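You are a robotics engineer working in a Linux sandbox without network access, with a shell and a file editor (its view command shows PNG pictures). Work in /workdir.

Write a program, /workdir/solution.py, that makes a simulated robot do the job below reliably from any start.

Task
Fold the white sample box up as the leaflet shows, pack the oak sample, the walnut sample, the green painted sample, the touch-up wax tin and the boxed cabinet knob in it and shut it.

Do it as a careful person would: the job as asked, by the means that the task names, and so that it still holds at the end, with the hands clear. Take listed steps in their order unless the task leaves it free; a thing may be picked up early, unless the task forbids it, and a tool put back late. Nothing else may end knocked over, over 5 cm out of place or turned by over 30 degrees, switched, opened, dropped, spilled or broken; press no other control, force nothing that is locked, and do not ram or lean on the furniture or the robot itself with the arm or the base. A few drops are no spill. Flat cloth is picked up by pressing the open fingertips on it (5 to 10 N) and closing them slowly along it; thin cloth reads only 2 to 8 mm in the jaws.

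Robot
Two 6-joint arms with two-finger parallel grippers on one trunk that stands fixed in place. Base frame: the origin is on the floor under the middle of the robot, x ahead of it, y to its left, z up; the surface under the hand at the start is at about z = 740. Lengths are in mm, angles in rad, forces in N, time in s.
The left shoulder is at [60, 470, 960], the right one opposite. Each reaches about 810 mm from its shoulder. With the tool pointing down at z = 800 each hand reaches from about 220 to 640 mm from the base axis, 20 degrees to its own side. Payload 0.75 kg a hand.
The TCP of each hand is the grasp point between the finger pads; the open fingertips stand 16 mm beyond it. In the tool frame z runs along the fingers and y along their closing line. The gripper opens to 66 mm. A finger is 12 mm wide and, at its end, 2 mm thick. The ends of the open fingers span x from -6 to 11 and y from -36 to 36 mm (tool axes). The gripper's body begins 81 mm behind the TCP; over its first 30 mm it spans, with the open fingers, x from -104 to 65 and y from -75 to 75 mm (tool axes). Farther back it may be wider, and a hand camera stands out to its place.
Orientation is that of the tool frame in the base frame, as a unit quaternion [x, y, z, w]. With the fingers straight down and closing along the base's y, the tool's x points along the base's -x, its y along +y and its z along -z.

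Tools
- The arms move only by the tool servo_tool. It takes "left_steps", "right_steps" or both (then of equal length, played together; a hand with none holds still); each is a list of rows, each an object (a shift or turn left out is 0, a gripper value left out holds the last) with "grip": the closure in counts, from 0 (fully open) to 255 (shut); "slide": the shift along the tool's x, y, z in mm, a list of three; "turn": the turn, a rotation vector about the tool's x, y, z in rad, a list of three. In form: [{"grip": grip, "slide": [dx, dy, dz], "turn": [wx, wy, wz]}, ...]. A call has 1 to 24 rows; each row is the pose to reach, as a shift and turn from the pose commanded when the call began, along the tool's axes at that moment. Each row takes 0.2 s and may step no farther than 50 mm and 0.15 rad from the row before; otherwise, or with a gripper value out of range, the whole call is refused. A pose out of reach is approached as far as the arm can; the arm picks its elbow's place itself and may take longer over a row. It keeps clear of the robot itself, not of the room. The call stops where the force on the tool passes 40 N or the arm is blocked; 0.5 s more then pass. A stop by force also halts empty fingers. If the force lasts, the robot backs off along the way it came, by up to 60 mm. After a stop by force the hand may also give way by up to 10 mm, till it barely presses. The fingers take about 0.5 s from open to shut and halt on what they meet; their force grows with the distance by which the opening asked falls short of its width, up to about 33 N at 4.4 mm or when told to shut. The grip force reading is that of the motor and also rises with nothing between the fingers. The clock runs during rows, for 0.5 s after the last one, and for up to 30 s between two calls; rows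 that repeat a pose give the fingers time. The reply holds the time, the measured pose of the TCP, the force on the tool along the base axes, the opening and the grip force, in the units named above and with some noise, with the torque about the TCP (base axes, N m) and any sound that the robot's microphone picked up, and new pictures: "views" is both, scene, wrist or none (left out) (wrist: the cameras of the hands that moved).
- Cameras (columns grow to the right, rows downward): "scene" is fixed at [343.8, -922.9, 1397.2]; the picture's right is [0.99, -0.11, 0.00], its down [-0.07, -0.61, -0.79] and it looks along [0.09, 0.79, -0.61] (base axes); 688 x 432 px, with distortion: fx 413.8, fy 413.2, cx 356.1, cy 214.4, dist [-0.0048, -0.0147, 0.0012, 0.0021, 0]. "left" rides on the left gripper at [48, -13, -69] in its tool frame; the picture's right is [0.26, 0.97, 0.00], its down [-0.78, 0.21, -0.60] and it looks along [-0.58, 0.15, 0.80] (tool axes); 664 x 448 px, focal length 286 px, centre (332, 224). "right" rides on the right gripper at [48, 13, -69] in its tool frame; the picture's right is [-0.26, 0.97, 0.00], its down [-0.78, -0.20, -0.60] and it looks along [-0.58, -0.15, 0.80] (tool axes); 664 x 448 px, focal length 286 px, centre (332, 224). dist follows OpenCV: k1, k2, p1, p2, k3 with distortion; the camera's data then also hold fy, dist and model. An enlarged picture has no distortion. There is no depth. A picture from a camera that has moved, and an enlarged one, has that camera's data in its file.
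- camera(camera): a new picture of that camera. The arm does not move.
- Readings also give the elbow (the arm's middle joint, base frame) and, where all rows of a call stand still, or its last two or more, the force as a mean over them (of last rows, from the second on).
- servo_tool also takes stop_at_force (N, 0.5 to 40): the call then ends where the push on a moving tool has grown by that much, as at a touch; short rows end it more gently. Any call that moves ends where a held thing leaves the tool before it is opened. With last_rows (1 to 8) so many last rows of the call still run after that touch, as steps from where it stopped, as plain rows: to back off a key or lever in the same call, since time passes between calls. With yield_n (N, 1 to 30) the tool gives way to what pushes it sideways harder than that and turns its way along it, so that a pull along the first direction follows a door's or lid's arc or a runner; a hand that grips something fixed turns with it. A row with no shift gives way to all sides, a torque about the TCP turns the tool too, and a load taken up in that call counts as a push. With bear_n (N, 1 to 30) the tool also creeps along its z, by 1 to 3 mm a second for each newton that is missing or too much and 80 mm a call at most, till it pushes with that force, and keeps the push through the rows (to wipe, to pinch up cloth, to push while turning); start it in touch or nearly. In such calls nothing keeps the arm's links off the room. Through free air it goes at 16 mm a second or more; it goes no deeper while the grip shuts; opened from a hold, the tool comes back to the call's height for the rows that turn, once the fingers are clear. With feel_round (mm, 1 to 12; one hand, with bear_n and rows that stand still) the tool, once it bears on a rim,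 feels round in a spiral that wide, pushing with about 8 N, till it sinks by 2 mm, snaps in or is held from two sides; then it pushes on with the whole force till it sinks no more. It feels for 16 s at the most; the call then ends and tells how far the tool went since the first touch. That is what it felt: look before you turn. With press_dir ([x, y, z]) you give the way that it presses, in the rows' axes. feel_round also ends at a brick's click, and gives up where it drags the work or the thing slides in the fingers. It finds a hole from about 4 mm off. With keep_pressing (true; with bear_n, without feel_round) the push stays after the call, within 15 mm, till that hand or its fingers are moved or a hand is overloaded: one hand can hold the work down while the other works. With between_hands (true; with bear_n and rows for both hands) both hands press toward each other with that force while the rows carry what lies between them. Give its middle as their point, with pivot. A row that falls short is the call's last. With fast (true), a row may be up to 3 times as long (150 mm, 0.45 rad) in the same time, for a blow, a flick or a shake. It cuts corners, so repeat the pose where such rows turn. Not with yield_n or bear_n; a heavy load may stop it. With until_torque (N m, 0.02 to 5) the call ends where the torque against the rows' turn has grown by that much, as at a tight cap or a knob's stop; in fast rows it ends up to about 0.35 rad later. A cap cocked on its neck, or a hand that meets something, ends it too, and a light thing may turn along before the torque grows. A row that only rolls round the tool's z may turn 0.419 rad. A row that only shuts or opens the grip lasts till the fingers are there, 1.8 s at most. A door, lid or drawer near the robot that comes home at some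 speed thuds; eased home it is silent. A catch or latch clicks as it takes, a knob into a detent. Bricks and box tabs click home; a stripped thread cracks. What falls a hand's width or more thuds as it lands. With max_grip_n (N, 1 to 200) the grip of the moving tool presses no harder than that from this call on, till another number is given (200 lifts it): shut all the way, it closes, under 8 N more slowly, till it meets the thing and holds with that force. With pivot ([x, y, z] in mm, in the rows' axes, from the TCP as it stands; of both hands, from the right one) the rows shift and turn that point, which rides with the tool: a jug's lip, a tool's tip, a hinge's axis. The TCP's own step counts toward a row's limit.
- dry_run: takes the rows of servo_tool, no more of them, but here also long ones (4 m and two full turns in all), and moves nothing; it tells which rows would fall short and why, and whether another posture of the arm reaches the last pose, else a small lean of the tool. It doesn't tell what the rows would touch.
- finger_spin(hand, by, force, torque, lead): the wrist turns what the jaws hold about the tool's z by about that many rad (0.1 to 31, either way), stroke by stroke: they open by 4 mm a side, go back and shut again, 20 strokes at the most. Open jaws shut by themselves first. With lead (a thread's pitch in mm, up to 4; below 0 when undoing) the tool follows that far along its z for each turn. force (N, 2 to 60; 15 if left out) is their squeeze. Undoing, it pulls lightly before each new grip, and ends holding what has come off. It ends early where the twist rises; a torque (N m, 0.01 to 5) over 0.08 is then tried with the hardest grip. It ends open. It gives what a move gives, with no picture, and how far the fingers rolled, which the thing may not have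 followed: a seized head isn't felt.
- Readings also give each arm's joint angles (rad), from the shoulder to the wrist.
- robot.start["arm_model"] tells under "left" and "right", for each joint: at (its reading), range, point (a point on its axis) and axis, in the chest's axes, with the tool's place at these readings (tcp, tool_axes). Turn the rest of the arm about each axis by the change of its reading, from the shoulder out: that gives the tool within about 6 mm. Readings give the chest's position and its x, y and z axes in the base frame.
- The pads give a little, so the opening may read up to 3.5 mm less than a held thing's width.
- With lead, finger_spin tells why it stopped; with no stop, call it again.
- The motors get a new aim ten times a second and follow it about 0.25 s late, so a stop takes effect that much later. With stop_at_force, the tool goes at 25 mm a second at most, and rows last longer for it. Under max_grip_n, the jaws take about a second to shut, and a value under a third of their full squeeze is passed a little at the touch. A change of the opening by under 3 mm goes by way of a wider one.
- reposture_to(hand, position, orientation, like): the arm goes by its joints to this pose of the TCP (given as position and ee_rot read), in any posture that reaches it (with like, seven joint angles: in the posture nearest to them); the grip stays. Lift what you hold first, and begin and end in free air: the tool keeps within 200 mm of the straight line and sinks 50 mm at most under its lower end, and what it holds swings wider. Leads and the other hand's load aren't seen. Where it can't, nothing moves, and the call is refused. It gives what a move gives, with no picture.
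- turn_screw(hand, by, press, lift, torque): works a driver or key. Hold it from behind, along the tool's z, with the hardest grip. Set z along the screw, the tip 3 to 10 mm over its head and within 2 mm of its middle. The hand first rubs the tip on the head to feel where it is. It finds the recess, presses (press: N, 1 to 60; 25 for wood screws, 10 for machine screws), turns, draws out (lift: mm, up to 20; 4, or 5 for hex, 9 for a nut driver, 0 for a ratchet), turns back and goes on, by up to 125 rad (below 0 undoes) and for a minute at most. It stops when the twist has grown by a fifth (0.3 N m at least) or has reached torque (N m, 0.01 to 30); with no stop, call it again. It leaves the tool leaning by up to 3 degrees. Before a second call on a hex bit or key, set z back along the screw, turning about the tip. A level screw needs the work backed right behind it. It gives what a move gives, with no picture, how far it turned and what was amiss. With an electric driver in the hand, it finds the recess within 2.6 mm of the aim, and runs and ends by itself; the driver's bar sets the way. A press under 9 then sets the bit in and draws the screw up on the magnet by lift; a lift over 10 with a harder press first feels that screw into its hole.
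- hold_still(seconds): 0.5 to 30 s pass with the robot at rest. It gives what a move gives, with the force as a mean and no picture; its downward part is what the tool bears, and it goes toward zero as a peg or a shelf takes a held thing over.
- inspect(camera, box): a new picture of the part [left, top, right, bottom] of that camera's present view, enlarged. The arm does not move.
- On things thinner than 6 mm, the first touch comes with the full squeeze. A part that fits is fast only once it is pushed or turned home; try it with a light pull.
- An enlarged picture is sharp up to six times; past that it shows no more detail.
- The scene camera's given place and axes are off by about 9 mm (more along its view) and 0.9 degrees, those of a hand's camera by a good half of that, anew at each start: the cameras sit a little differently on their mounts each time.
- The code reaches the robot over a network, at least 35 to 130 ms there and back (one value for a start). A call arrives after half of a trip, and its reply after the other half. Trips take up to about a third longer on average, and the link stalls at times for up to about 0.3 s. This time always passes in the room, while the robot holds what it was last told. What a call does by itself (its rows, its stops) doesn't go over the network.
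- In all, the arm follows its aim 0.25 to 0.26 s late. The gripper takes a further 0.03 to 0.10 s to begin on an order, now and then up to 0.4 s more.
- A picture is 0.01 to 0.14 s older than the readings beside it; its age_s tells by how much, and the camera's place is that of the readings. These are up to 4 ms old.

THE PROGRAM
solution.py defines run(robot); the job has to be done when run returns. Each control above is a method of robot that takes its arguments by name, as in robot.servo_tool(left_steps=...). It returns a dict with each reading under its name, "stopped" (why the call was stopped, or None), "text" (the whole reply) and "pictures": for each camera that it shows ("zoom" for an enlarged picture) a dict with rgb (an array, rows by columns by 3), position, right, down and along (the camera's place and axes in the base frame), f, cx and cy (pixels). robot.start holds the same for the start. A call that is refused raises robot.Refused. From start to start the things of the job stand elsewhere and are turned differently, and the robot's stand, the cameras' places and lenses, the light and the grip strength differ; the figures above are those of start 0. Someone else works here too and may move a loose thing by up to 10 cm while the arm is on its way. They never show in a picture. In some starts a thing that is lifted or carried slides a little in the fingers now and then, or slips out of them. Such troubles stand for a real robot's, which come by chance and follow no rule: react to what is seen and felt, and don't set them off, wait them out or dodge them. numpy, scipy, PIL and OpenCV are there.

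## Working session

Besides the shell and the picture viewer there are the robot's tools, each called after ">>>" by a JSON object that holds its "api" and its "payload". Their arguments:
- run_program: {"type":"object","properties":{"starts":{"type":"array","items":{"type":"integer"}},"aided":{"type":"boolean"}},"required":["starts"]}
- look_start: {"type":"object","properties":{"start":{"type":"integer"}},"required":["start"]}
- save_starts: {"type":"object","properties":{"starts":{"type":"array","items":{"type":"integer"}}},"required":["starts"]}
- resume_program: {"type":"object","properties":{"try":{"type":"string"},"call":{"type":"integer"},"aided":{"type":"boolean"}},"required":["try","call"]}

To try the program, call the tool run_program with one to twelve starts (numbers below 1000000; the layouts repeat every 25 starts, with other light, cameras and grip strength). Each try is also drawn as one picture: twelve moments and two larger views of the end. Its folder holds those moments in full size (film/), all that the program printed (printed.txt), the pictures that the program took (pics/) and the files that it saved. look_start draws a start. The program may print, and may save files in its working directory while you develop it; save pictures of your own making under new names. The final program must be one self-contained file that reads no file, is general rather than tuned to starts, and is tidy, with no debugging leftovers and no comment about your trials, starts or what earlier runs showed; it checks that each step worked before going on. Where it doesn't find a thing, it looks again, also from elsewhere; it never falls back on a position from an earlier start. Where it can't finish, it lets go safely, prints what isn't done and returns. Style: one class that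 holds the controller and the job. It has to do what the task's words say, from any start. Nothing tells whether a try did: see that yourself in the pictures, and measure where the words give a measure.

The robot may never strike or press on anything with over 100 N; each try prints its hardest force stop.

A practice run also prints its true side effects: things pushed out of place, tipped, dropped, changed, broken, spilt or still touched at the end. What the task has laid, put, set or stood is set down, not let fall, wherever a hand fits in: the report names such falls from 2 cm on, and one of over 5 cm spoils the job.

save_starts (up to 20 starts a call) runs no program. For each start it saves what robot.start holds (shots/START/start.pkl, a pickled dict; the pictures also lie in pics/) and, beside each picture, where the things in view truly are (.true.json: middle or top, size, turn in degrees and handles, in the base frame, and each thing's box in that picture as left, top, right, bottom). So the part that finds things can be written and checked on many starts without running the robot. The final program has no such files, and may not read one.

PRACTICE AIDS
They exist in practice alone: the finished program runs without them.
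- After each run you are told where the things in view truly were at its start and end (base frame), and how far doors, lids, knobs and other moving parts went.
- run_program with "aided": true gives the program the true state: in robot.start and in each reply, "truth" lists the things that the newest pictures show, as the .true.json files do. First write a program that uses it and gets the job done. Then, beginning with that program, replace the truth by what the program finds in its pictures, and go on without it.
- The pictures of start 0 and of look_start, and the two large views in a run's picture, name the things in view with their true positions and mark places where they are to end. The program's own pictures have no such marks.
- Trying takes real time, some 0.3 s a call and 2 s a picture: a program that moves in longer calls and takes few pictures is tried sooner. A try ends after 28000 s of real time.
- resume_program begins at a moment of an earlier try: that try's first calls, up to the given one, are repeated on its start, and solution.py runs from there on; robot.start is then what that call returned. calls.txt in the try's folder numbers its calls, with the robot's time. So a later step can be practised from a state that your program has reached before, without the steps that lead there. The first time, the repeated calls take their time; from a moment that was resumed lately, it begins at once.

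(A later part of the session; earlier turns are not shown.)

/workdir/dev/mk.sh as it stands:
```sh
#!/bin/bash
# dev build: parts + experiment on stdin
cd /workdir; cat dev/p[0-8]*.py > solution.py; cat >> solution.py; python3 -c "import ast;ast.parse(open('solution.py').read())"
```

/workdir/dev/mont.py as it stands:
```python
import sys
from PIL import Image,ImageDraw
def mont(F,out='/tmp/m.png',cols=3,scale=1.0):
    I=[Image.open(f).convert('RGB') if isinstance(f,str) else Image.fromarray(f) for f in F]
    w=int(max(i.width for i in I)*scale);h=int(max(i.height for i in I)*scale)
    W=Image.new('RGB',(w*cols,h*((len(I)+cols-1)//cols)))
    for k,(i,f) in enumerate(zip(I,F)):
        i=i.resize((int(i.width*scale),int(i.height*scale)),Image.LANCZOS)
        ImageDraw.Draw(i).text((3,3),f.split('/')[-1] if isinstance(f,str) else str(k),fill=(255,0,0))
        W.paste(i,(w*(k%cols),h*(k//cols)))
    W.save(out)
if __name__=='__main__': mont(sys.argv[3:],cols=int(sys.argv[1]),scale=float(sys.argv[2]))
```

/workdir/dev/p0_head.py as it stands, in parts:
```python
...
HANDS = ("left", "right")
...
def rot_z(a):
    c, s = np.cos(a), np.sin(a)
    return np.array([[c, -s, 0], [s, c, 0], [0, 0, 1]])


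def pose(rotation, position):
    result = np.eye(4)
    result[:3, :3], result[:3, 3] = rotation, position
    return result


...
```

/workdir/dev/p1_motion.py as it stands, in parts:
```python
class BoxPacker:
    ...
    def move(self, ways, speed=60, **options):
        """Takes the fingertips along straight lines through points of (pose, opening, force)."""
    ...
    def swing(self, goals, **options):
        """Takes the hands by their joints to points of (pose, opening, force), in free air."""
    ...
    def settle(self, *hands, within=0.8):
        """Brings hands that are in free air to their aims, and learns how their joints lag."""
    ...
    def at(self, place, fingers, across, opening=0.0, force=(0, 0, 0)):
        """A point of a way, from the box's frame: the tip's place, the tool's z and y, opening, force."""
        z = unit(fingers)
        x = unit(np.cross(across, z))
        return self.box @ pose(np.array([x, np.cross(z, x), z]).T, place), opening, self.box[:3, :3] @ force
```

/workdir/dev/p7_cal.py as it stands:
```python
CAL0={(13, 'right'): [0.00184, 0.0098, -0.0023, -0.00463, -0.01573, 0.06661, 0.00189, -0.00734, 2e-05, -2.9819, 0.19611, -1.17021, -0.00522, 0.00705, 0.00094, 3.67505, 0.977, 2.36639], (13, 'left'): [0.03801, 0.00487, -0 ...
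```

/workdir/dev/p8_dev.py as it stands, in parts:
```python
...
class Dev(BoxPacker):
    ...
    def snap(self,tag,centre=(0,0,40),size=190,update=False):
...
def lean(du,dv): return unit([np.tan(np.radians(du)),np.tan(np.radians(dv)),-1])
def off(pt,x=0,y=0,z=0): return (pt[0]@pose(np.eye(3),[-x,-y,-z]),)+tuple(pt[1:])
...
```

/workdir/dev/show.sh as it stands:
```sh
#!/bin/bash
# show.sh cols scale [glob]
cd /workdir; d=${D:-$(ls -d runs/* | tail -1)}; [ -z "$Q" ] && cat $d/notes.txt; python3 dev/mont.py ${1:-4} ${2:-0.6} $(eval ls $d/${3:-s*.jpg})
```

View /tmp/m.png

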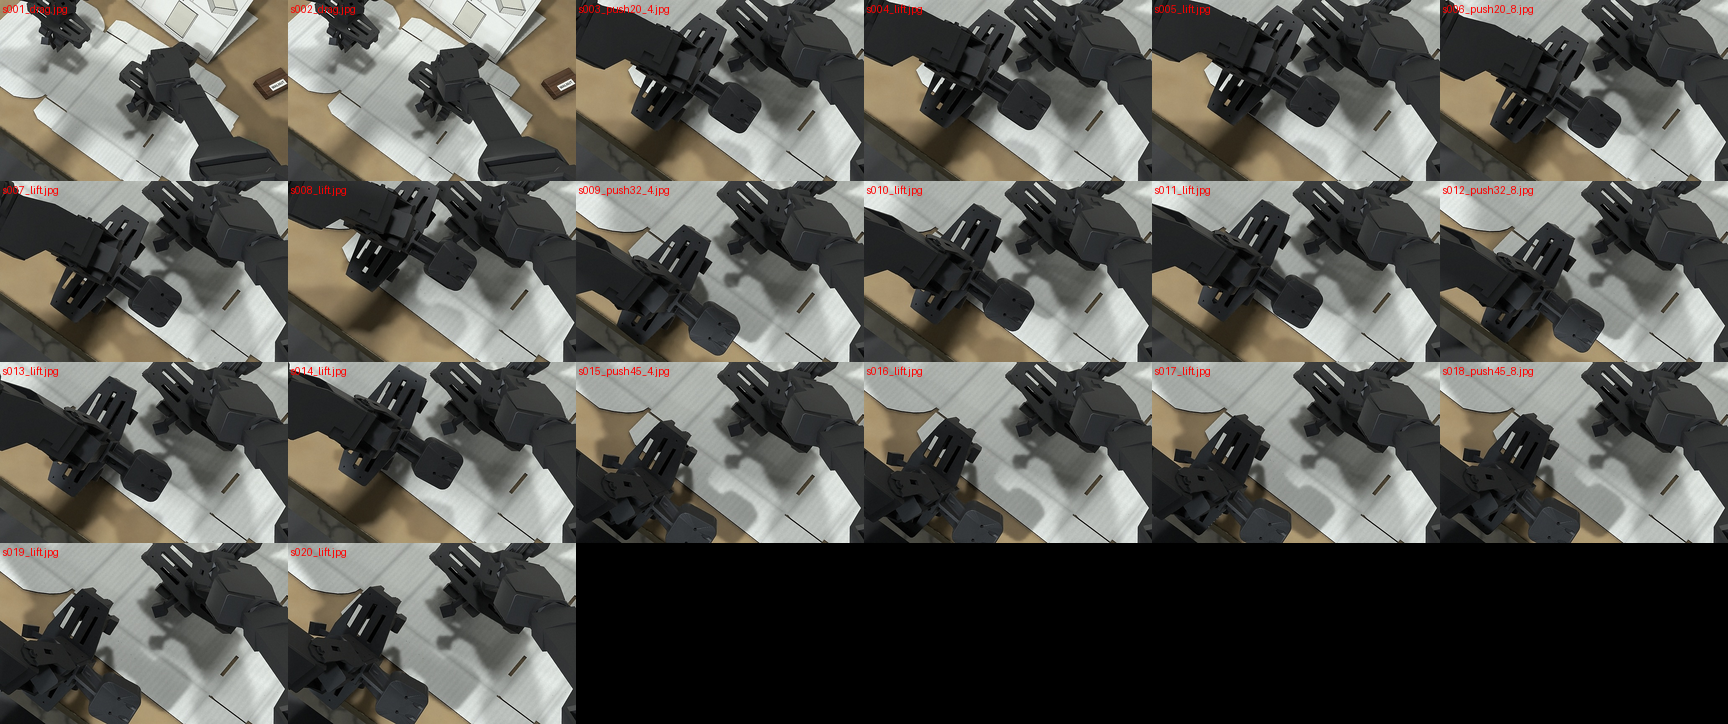

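```bash
cd /workdir; dev/mk.sh <<'E'
def run(robot):
    s=Dev(robot)
    for h in HANDS: s.errors[h]=np.array(CAL0[13,h])
    s.errors['left'][11]-=1.3;s.errors['right'][11]+=1
    s.box=pose(rot_z(0),[401.9,-25.7,740])
    L=lambda z,f=0:s.at((20,70,z),lean(20,-20),(1,1,0),4,(0,0,-f))
    def R(a,r,f=0,fz=0,dz=0,t=35,o=50,u=140):
        c,n=np.cos(np.radians(a)),np.sin(np.radians(a))
        return off(s.at((u,-88.2-r*c,1+r*n+dz),lean(0,t),(0,1,0),o,(0,f*c,-f*n-fz)),y=-o/2)
    s.swing({'left':L(80),'right':R(0,67,dz=60)})
    s.move({'left':[L(15),L(5),L(5,20)]})
    C=((120,-80,20),110);h='right'
    for F in(2,3.5,5):
        s.move({h:[R(0,70,dz=20),R(0,67,dz=8)]});s.settle(h)
        s.move({h:[R(0,67),R(0,67,0,3),R(0,60,0,3),R(0,60,F/2,3),R(0,60,F,3),R(0,60,F,2),R(8,60,F),R(20,60,F),R(30,60,F*.7)]},speed=25);s.snap('lift%d'%F,*C,update=True)
        if s.truth['right front ear']['now']>8: break
    else: return
    s.move({h:[R(45,60,1.5),R(48,42,1)]},speed=25);s.snap('in',*C)
    for a in(70,90,110,130):
        s.move({h:[R(50,40),R(a,40)]},speed=40);s.snap('fold%d'%a,*C)
        s.move({h:[R(60,40),R(10,40)]},speed=40);s.snap('rel',*C)
    s.reading=robot.hold_still(seconds=10);s.snap('wait',*C)
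    s.move({h:[R(50,40,t=20),R(88,30,t=20,u=150),R(88,30,t=20,u=150,o=0),R(88,30,t=20,u=150,o=0)]},speed=40);s.snap('grip',*C)
    def G(a,o=0):
        c,n=np.cos(np.radians(a)),np.sin(np.radians(a))
        return s.at((111.5+38.5*c-30*n,-88.2,1.5+38.5*n+30*c),lean(a/3,20),(0,1,0),o)
    for a in(20,45,70,90,110):
        s.move({h:[G(a)]},speed=25);s.snap('side%d'%a,*C)
    s.move({h:[G(110,50)]*3},speed=25);s.snap('open',*C)
    s.reading=robot.hold_still(seconds=10);s.snap('wait',*C)
E
```

```text
(no output)
```

>>> {"api": "run_program", "payload": {"starts": [13], "aided": true}}

```text
start 13: the program ran to its end; ended at 70 s after 50 calls; force stops 0; side effects: sample box is still touched; picture: runs/013_start13/film.png
truly, at the start (base frame, mm): white sample box middle [402.0, -26.0, 741.0], turned 0.0 degrees; oak sample middle [318.0, -321.0, 749.0], turned 34.0 degrees; white sample box inside top [402.0, -24.0, 743.0], turned 0.0 degrees; walnut sample middle [674.0, -273.0, 749.0], turned -25.0 degrees; green painted sample middle [477.0, -297.0, 749.0], turned 20.0 degrees; touch-up wax tin middle [464.0, 543.0, 750.0], turned -27.0 degrees; boxed cabinet knob middle [399.0, 433.0, 752.0], turned 70.0 degrees; white sample box left front ear middle [263.0, -143.0, 741.0], turned to -0.0 degrees (shut 90.0, open 0.0); white sample box front wall middle [402.0, -145.0, 741.0], turned to -0.0 degrees (shut 90.0, open 0.0); white sample box wall top middle [402.0, -176.0, 741.0], turned to -0.0 degrees (shut 90.0, open 0.0); white sample box lid middle [402.0, 208.0, 741.0], turned to 0.0 degrees (shut 90.0, open 0.0); white sample box inner wall middle [402.0, -206.0, 741.0], turned to -0.0 degrees (shut 90.0, open 0.0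); white sample box left lid wing middle [274.0, 211.0, 741.0], turned to 0.0 degrees (shut 90.0, open 0.0); white sample box left side middle [263.0, -26.0, 741.0], turned to 0.0 degrees (shut 90.0, open 0.0); white sample box back wall middle [402.0, 94.0, 741.0], turned to -0.0 degrees (shut 90.0, open 0.0); white sample box lid flap middle [402.0, 317.0, 741.0], turned to 0.0 degrees (shut 90.0, open 0.0)
truly, at the end (base frame, mm): white sample box middle [402.0, -26.0, 741.0], turned 0.0 degrees; oak sample middle [318.0, -321.0, 749.0], turned 34.0 degrees; white sample box inside top [402.0, -24.0, 743.0], turned 0.0 degrees; walnut sample middle [674.0, -273.0, 749.0], turned -25.0 degrees; green painted sample middle [477.0, -297.0, 749.0], turned 20.0 degrees; touch-up wax tin middle [464.0, 543.0, 750.0], turned -27.0 degrees; boxed cabinet knob middle [399.0, 433.0, 752.0], turned 70.0 degrees; white sample box back wall middle [402.0, 93.0, 741.0], turned to 0.1 degrees (shut 90.0, open 0.0); white sample box front wall middle [402.0, -145.0, 742.0], turned to -0.0 degrees (shut 90.0, open 0.0); white sample box right front ear middle [541.0, -143.0, 747.0], turned to 10.4 degrees (shut 90.0, open 0.0); white sample box wall top middle [402.0, -176.0, 742.0], turned to -0.0 degrees (shut 90.0, open 0.0); white sample box inner wall middle [402.0, -206.0, 742.0], turned to -0.0 degrees (shut 90.0, open 0.0); white sample box right side middle [541.0, -26.0, 742.0], turned to 0.1 degrees (shut 90.0, open 0.0); white sample box right back ear middle [541.0, 92.0, 742.0], turned to 0.1 degrees (shut 90.0, open 0.0); white sample box lid middle [402.0, 207.0, 742.0], turned to -0.1 degrees (shut 90.0, open 0.0); white sample box left back ear middle [263.0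, 92.0, 742.0], turned to 0.1 degrees (shut 90.0, open 0.0)
truly, parts that move: white sample box left front ear turns from 90 (shut) to 0 (open) degrees: -0 at the start, -0 to -0 on the way, -0 at the end; white sample box front wall turns from 90 (shut) to 0 (open) degrees: -0 at the start, -0 to -0 on the way, -0 at the end; white sample box wall top turns from 90 (shut) to 0 (open) degrees: -0 at the start, -0 to -0 on the way, -0 at the end; white sample box lid turns from 90 (shut) to 0 (open) degrees: 0 at the start, -0.1 to 0 on the way, -0.1 at the end; white sample box inner wall turns from 90 (shut) to 0 (open) degrees: -0 at the start, -0 to -0 on the way, -0 at the end; white sample box left lid wing turns from 90 (shut) to 0 (open) degrees: 0 at the start, 0 to 0 on the way, 0 at the end; white sample box left side turns from 90 (shut) to 0 (open) degrees: 0 at the start, 0 to 0.1 on the way, 0.1 at the end; white sample box back wall turns from 90 (shut) to 0 (open) degrees: -0 at the start, -0 to 0.1 on the way, 0.1 at the end
```

```bash
cd /workdir; dev/show.sh 6 0.42
```

```text
1 lift2 t12 L [18.7 72.8  4.4] 4.6 R [ 135.4 -111.2   45.7] 49.9 | [[402, -26, 741], 0, 0] RFE1
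2 lift3 t18 L [18.7 73.   4.4] 4.6 R [ 139.1 -120.9   41. ] 50.2 | [[402, -26, 741], 0, 0] RFE26
3 in t20 L [18.7 72.9  4.4] 4.6 R [138.  -93.   45.6] 49.9 | [[402, -26, 741], 0, 0] RFE13
4 fold70 t21 L [18.7 72.9  4.4] 4.6 R [140.1 -81.4  52.3] 49.9 | [[402, -26, 741], 0, 0] RFE13
5 rel t23 L [18.7 72.9  4.4] 4.6 R [ 140.5 -104.8   23.7] 49.9 | [[402, -26, 741], 0, 0] RFE7
6 fold90 t25 L [18.7 72.9  4.4] 4.6 R [139.8 -67.4  56.2] 49.9 | [[402, -26, 741], 0, 0] RFE10
7 rel t27 L [18.7 72.9  4.4] 4.6 R [ 140.6 -104.9   24.3] 49.9 | [[402, -26, 741], 0, 0] RFE8
8 fold110 t29 L [18.7 72.8  4.4] 4.6 R [139.9 -53.7  53.7] 49.9 | [[402, -26, 741], 0, 0] RFE10
9 rel t31 L [18.7 72.8  4.4] 4.6 R [ 140.9 -104.9   24.1] 49.9 | [[402, -26, 741], 0, 0] RFE7
10 fold130 t34 L [18.8 72.8  4.4] 4.6 R [140.  -42.   46.6] 49.9 | [[402, -26, 741], 0, 0] RFE10
11 rel t36 L [18.8 72.8  4.4] 4.6 R [ 140.3 -105.1   23.5] 49.9 | [[402, -26, 741], 0, 0] RFE7
12 wait t47 L [18.8 72.7  4.4] 4.6 R [ 139.4 -106.5   21.1] 49.9 | [[402, -26, 741], 0, 0] RFE3
13 grip t50 L [18.8 72.8  4.5] 4.6 R [149.7 -89.6  25.1] 0.0 | [[402, -26, 741], 0, 0] RFE10
14 side20 t51 L [18.8 72.8  4.5] 4.6 R [137.6 -88.3  38.8] 0.0 | [[402, -26, 741], 0, 0] RFE10
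15 side45 t53 L [18.8 72.8  4.5] 4.6 R [117.3 -88.6  47.5] 0.0 | [[402, -26, 741], 0, 0] RFE10
16 side70 t54 L [18.8 72.8  4.5] 4.6 R [ 96.9 -88.3  47.2] 0.0 | [[402, -26, 741], 0, 0] RFE10
17 side90 t55 L [18.8 72.8  4.5] 4.6 R [ 81.4 -87.8  41. ] 0.0 | [[402, -26, 741], 0, 0] RFE10
18 side110 t57 L [18.8 72.8  4.5] 4.6 R [ 70.6 -86.7  30.5] 0.0 | [[402, -26, 741], 0, 0] RFE10
19 open t60 L [18.8 72.8  4.5] 4.6 R [ 70.5 -87.2  29.3] 49.9 | [[402, -26, 741], 0, 0] RFE10
20 wait t70 L [18.9 72.8  4.5] 4.6 R [ 68.8 -88.3  27. ] 49.9 | [[402, -26, 741], 0, 0] RFE10
```

View /tmp/m.png

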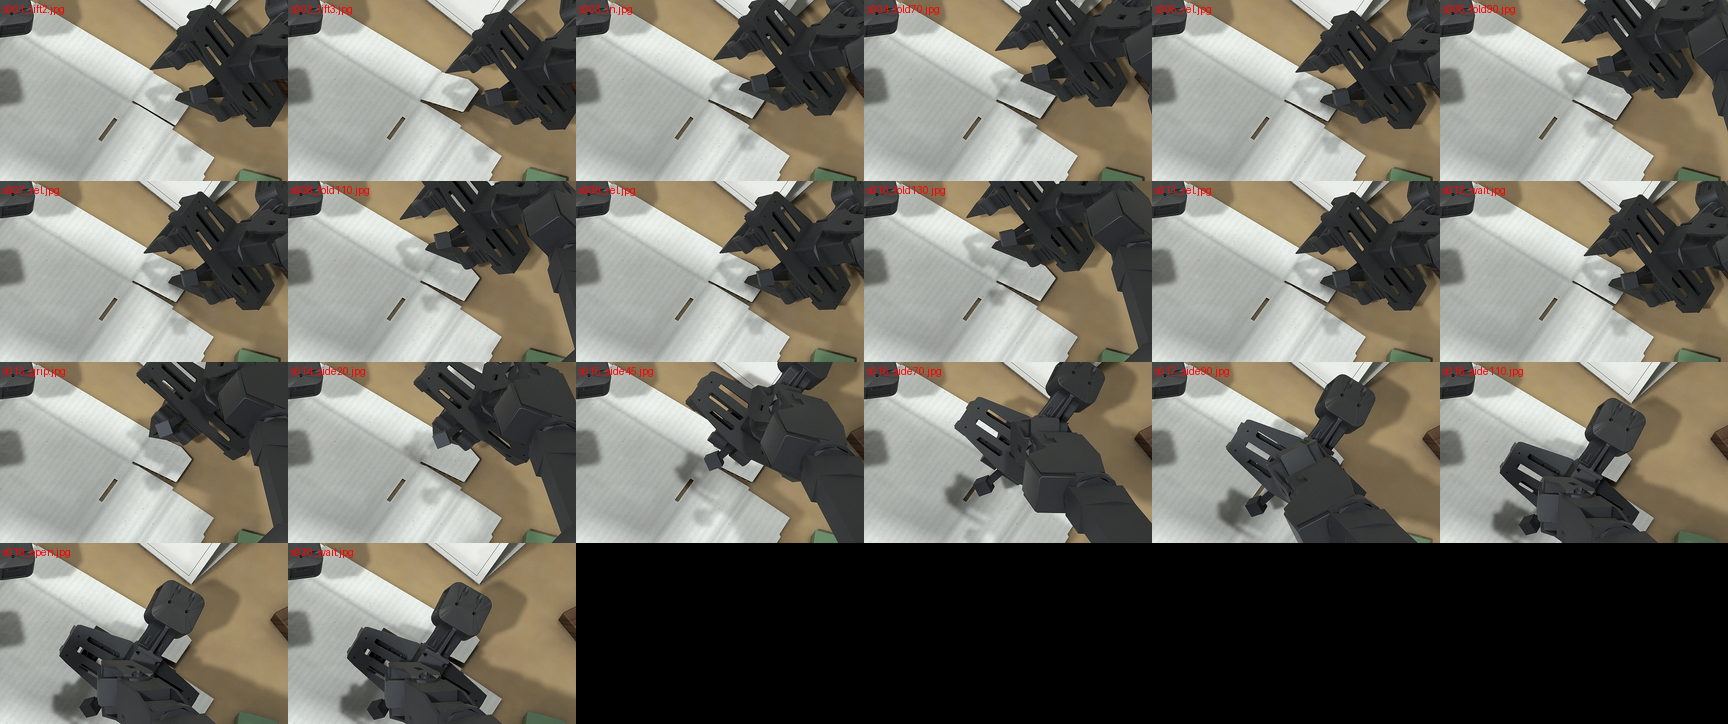

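```bash
cd /workdir; ls; ls dev runs; cat dev/mk.sh; cat dev/p0_head.py dev/p1_motion.py
```

```text
dev
pics
runs
shots
solution.py
start0
dev:
blankposes.pkl
cal0.pkl
kin.py
lib0.py
mk.sh
mont.py
p0_head.py
p1_motion.py
p7_cal.py
p8_dev.py
show.sh
vis0.py

runs:
003_start4
004_start0
005_start10
005_start13
006_start13
007_start13
008_start13
009_start13
010_start13
011_start13
012_start13
013_start13
#!/bin/bash
# dev build: parts + experiment on stdin
cd /workdir; cat dev/p[0-8]*.py > solution.py; cat >> solution.py; python3 -c "import ast;ast.parse(open('solution.py').read())"
"""Folds the flat sample box up, packs the five samples in it and shuts it."""
import cv2
import numpy as np
from scipy.spatial.transform import Rotation

HANDS = ("left", "right")
TABLE = 740.0
UP = np.array([0.0, 0.0, 1.0])

# Arm: shoulders, signs of the joint readings, ranges, servo stiffness (N m/rad), friction (rad).
SHOULDER = {"left": np.array([60.0, 470, 960]), "right": np.array([60.0, -470, 960])}
JOINT_SIGN = {"left": np.array([-1.0, 1, 1, -1, 1, -1]), "right": np.ones(6)}
JOINT_LOW = np.array([-3.0, -1.78, 0.3, -3.0, -1.8, -3.0])
JOINT_HIGH = np.array([3.0, 1.2, 3.05, 3.0, 2.16, 3.0])
STIFFNESS = np.array([43.0, 265, 227, 78, 37, 10.4])
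FRICTION = np.array([4.5, 11.0, 9.0, 3.5, 3.5, 6.0]) * 1e-3
TIP = np.array([2.5, 0.0, 16.0])


def unit(v):
    v = np.asarray(v, float)
    return v / np.linalg.norm(v)


def turn(vector):
    return cv2.Rodrigues(np.asarray(vector, float))[0]


def turn_of(matrix):
    return Rotation.from_matrix(matrix).as_rotvec()


def rot_y(a):
    c, s = np.cos(a), np.sin(a)
    return np.array([[c, 0, s], [0, 1, 0], [-s, 0, c]])


def rot_z(a):
    c, s = np.cos(a), np.sin(a)
    return np.array([[c, -s, 0], [s, c, 0], [0, 0, 1]])


def pose(rotation, position):
    result = np.eye(4)
    result[:3, :3], result[:3, 3] = rotation, position
    return result


def apply(transform, points):
    return np.asarray(points, float) @ transform[:3, :3].T + transform[:3, 3]


def blend(a, b, t):
    rotation = a[:3, :3] @ turn(t * turn_of(a[:3, :3].T @ b[:3, :3]))
    return pose(rotation, (1 - t) * a[:3, 3] + t * b[:3, 3])


def gap(a, b):
    """Distance and angle between two poses."""
    cosine = (np.sum(a[:3, :3] * b[:3, :3]) - 1) / 2
    return np.linalg.norm(a[:3, 3] - b[:3, 3]), np.arccos(np.clip(cosine, -1, 1))


def chain(hand, q):
    """The ideal arm at joint angles q: the TCP's pose, a point on each axis, and the axes."""
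    waist = rot_z(q[0])
    elbow = SHOULDER[hand] + waist @ rot_y(q[1]) @ [59.55, 0, 300]
    forearm = waist @ rot_y(q[1] + q[2]) @ rot_z(q[3])
    wrist = elbow + 300 * forearm[:, 2]
    tool = forearm @ rot_y(q[4]) @ rot_z(q[5])
    points = np.array([SHOULDER[hand], SHOULDER[hand], elbow, wrist, wrist, wrist])
    axes = np.array([UP, waist[:, 1], waist[:, 1], forearm[:, 2], forearm[:, 1], tool[:, 2]])
    return pose(tool, wrist + 199.7 * tool[:, 2]), points, axes


def postures(hand, tcp):
    """The ideal arm's joint angles that give this pose of the TCP."""
    wrist = tcp[:3, 3] - 199.7 * tcp[:3, 2] - SHOULDER[hand]
    upper, crook = np.hypot(59.55, 300), np.arctan2(59.55, 300)
    cosine = (wrist @ wrist - upper ** 2 - 300 ** 2) / (600 * upper)
    if abs(cosine) > 1:
        return []
    bend, waist = np.arccos(cosine), np.arctan2(wrist[1], wrist[0])
    shoulder = (np.arctan2(np.hypot(wrist[0], wrist[1]), wrist[2]) - crook
                - np.arctan2(300 * np.sin(bend), upper + 300 * cosine))
    m = (rot_z(waist) @ rot_y(shoulder + bend + crook)).T @ tcp[:3, :3]
    return [np.array([waist, shoulder, bend + crook, np.arctan2(s * m[1, 2], s * m[0, 2]),
                      s * np.arccos(np.clip(m[2, 2], -1, 1)), np.arctan2(s * m[2, 1], -s * m[2, 0])])
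            for s in (1, -1)]


class Unfinished(Exception):
    """A step of the job could not be done."""


class BoxPacker:
    """The controller and the job."""

    def __init__(self, robot):
        self.robot, self.reading = robot, robot.start
        # Per arm: joint offsets, turn and shift of its base, turn and shift of its camera.
        self.errors = {hand: np.zeros(18) for hand in HANDS}
        self.aim, self.sent, self.lead, self.bias, self.push = {}, {}, {}, {}, {}
        self.opening = {hand: self.reading[hand + "_opening"] for hand in HANDS}
        for hand in HANDS:
            self.take_over(hand)
        self.box = np.eye(4)

    # ------------------------------------------------------------------ arms

    def read_tcp(self, hand):
        return pose(Rotation.from_quat(self.reading[hand + "_ee_rot"]).as_matrix(),
                    self.reading[hand + "_position"])

    def read_joints(self, hand):
        """The joint readings, refined with the finer reading of the TCP's pose."""
        q = np.delete(self.reading[hand + "_joint angles"], 2) * JOINT_SIGN[hand]
        tcp, points, axes = chain(hand, q)
        read = self.read_tcp(hand)
        jacobian = np.hstack([np.cross(axes, tcp[:3, 3] - points) / 0.12, axes / 8e-4]).T
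        miss = np.r_[(read[:3, 3] - tcp[:3, 3]) / 0.12, turn_of(read[:3, :3] @ tcp[:3, :3].T) / 8e-4]
        return q + np.linalg.solve(jacobian.T @ jacobian + np.eye(6) / 6e-4 ** 2, jacobian.T @ miss)

    def take_over(self, hand):
        """Begins the record of what the arm is told at the place where it is."""
        self.aim[hand] = self.read_joints(hand)
        self.sent[hand] = chain(hand, self.aim[hand])[0]
        self.lead[hand], self.bias[hand], self.push[hand] = np.zeros(6), np.zeros(6), np.zeros(3)

    @staticmethod
    def base_error(hand, errors):
        rotation = turn(errors[6:9])
        return pose(rotation, SHOULDER[hand] - rotation @ SHOULDER[hand] + errors[9:12])

    def tip_at(self, hand, q, errors=None):
        """The true pose of the point between the fingertips at the joint readings q."""
        errors = self.errors[hand] if errors is None else errors
        return self.base_error(hand, errors) @ chain(hand, q + errors[:6])[0] @ pose(np.eye(3), TIP)

    def tip(self, hand):
        return self.tip_at(hand, self.read_joints(hand))

    def solve(self, hand, tip, near=None):
        """The joint readings that put the fingertips at a pose, or None."""
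        errors = self.errors[hand]
        tcp = np.linalg.inv(self.base_error(hand, errors)) @ tip @ pose(np.eye(3), -TIP)
        options = [(q - errors[:6] + np.pi) % (2 * np.pi) - np.pi for q in postures(hand, tcp)]
        if not options:
            return None
        q = options[0] if near is None else min(options, key=lambda q: np.abs(q - near).sum())
        return q if np.all(q > JOINT_LOW) and np.all(q < JOINT_HIGH) else None

    def play(self, tracks, views="none", **options):
        """Plays rows of (joint angles, opening, force at the tip), leading each joint by its friction."""
        commands = {}
        for hand, track in tracks.items():
            commands[hand] = [(self.sent[hand], self.opening[hand])]
            for q, opening, force in track:
                self.lead[hand] = np.clip(self.lead[hand] + 6 * (q - self.aim[hand]), -FRICTION, FRICTION)
                tcp, points, axes = chain(hand, q)
                strain = np.cross(axes, apply(tcp, TIP) - points) @ force / 1000 / STIFFNESS
                commands[hand].append((chain(hand, q + self.lead[hand] + self.bias[hand] + strain)[0], opening))
                self.aim[hand], self.opening[hand], self.push[hand] = q, opening, force
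        rows = []
        for i in range(1, len(commands[hand])):
            steps = [gap(c[i - 1][0], c[i][0]) for c in commands.values()]
            parts = 1 + int(max(max(length / 49, angle / 0.147) for length, angle in steps))
            rows += [{hand: (blend(c[i - 1][0], c[i][0], k / parts), c[i][1]) for hand, c in commands.items()}
                     for k in range(1, parts + 1)]
        while rows:
            count = 1
            while count < min(24, len(rows)) and all(gap(self.sent[h], rows[count][h][0])[1] < 2.5 for h in tracks):
                count += 1
            batch, rows = rows[:count], rows[count:]
            steps = {}
            for hand in tracks:
                back = np.linalg.inv(self.sent[hand])
                steps[hand + "_steps"] = [
                    {"slide": (back @ tcp)[:3, 3].tolist(), "turn": turn_of((back @ tcp)[:3, :3]).tolist(),
                     "grip": int(np.clip(round(255 * (1 - opening / 66)), 0, 255))}
                    for tcp, opening in (row[hand] for row in batch)]
                self.sent[hand] = batch[-1][hand][0]
            self.reading = self.robot.servo_tool(views="none" if rows else views, **steps, **options)
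            if self.reading["stopped"]:
                print("STOPPED", self.reading["stopped"])
                for hand in tracks:
                    self.take_over(hand)
                return False
        return True

    def move(self, ways, speed=60, **options):
        """Takes the fingertips along straight lines through points of (pose, opening, force)."""
        state = {h: (self.tip_at(h, self.aim[h]), self.opening[h], self.push[h]) for h in ways}
        tracks = {hand: [] for hand in ways}
        for goals in zip(*ways.values()):
            goals = dict(zip(ways, goals))
            count = 1
            for hand, (tip, opening, force) in goals.items():
                length, angle = gap(state[hand][0], tip)
                count = max(count, round(length / speed / 0.2), round(angle / min(0.12, speed / 600)),
                            round(abs(opening - state[hand][1]) / max(speed, 40) / 0.3))
            for hand, (tip, opening, force) in goals.items():
                for t in np.arange(1, count + 1) / count:
                    near = tracks[hand][-1][0] if tracks[hand] else self.aim[hand]
                    q = self.solve(hand, blend(state[hand][0], tip, t), near)
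                    if q is None:
                        raise Unfinished(f"the {hand} hand cannot reach {tip[:3, 3].round()}")
                    tracks[hand].append((q, (1 - t) * state[hand][1] + t * opening,
                                         (1 - t) * state[hand][2] + t * np.asarray(force, float)))
                state[hand] = (tip, opening, np.asarray(force, float))
        return self.play(tracks, **options)

    def swing(self, goals, **options):
        """Takes the hands by their joints to points of (pose, opening, force), in free air."""
        ends = {hand: self.solve(hand, goal[0]) for hand, goal in goals.items()}
        if any(q is None for q in ends.values()):
            raise Unfinished("a hand cannot reach")
        count = 2
        for hand, q in ends.items():
            tips = [self.tip_at(hand, p) for p in np.linspace(self.aim[hand], q, 9)]
            length, angle = 8 * np.max([gap(a, b) for a, b in zip(tips, tips[1:])], axis=0)
            count = max(count, int(length / 42) + 1, int(angle / 0.135) + 1)
        shares = np.r_[np.arange(1, count) / count, 1 - 0.25 / count, 1]
        return self.play({hand: [(self.aim[hand] + t * (q - self.aim[hand]), goals[hand][1], np.zeros(3))
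                                 for t in shares] for hand, q in ends.items()}, **options)

    def settle(self, *hands, within=0.8):
        """Brings hands that are in free air to their aims, and learns how their joints lag."""
        for _ in range(4):
            astray = [h for h in hands if gap(self.tip(h), self.tip_at(h, self.aim[h]))[0] > within]
            if not astray:
                break
            for hand in astray:
                miss = self.aim[hand] - self.read_joints(hand)
                miss[np.abs(miss) < [8e-4, 8e-4, 1e-3, 3e-3, 3e-3, 6e-3]] = 0
                lead = np.where(miss != 0, np.sign(miss) * FRICTION, self.lead[hand])
                self.bias[hand] += np.clip(np.where(lead == self.lead[hand], 0.8, 0.3) * miss, -0.008, 0.008)
                self.lead[hand] = lead
            self.play({h: [(self.aim[h], self.opening[h], self.push[h])] for h in astray})

    def at(self, place, fingers, across, opening=0.0, force=(0, 0, 0)):
        """A point of a way, from the box's frame: the tip's place, the tool's z and y, opening, force."""
        z = unit(fingers)
        x = unit(np.cross(across, z))
        return self.box @ pose(np.array([x, np.cross(z, x), z]).T, place), opening, self.box[:3, :3] @ force
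```

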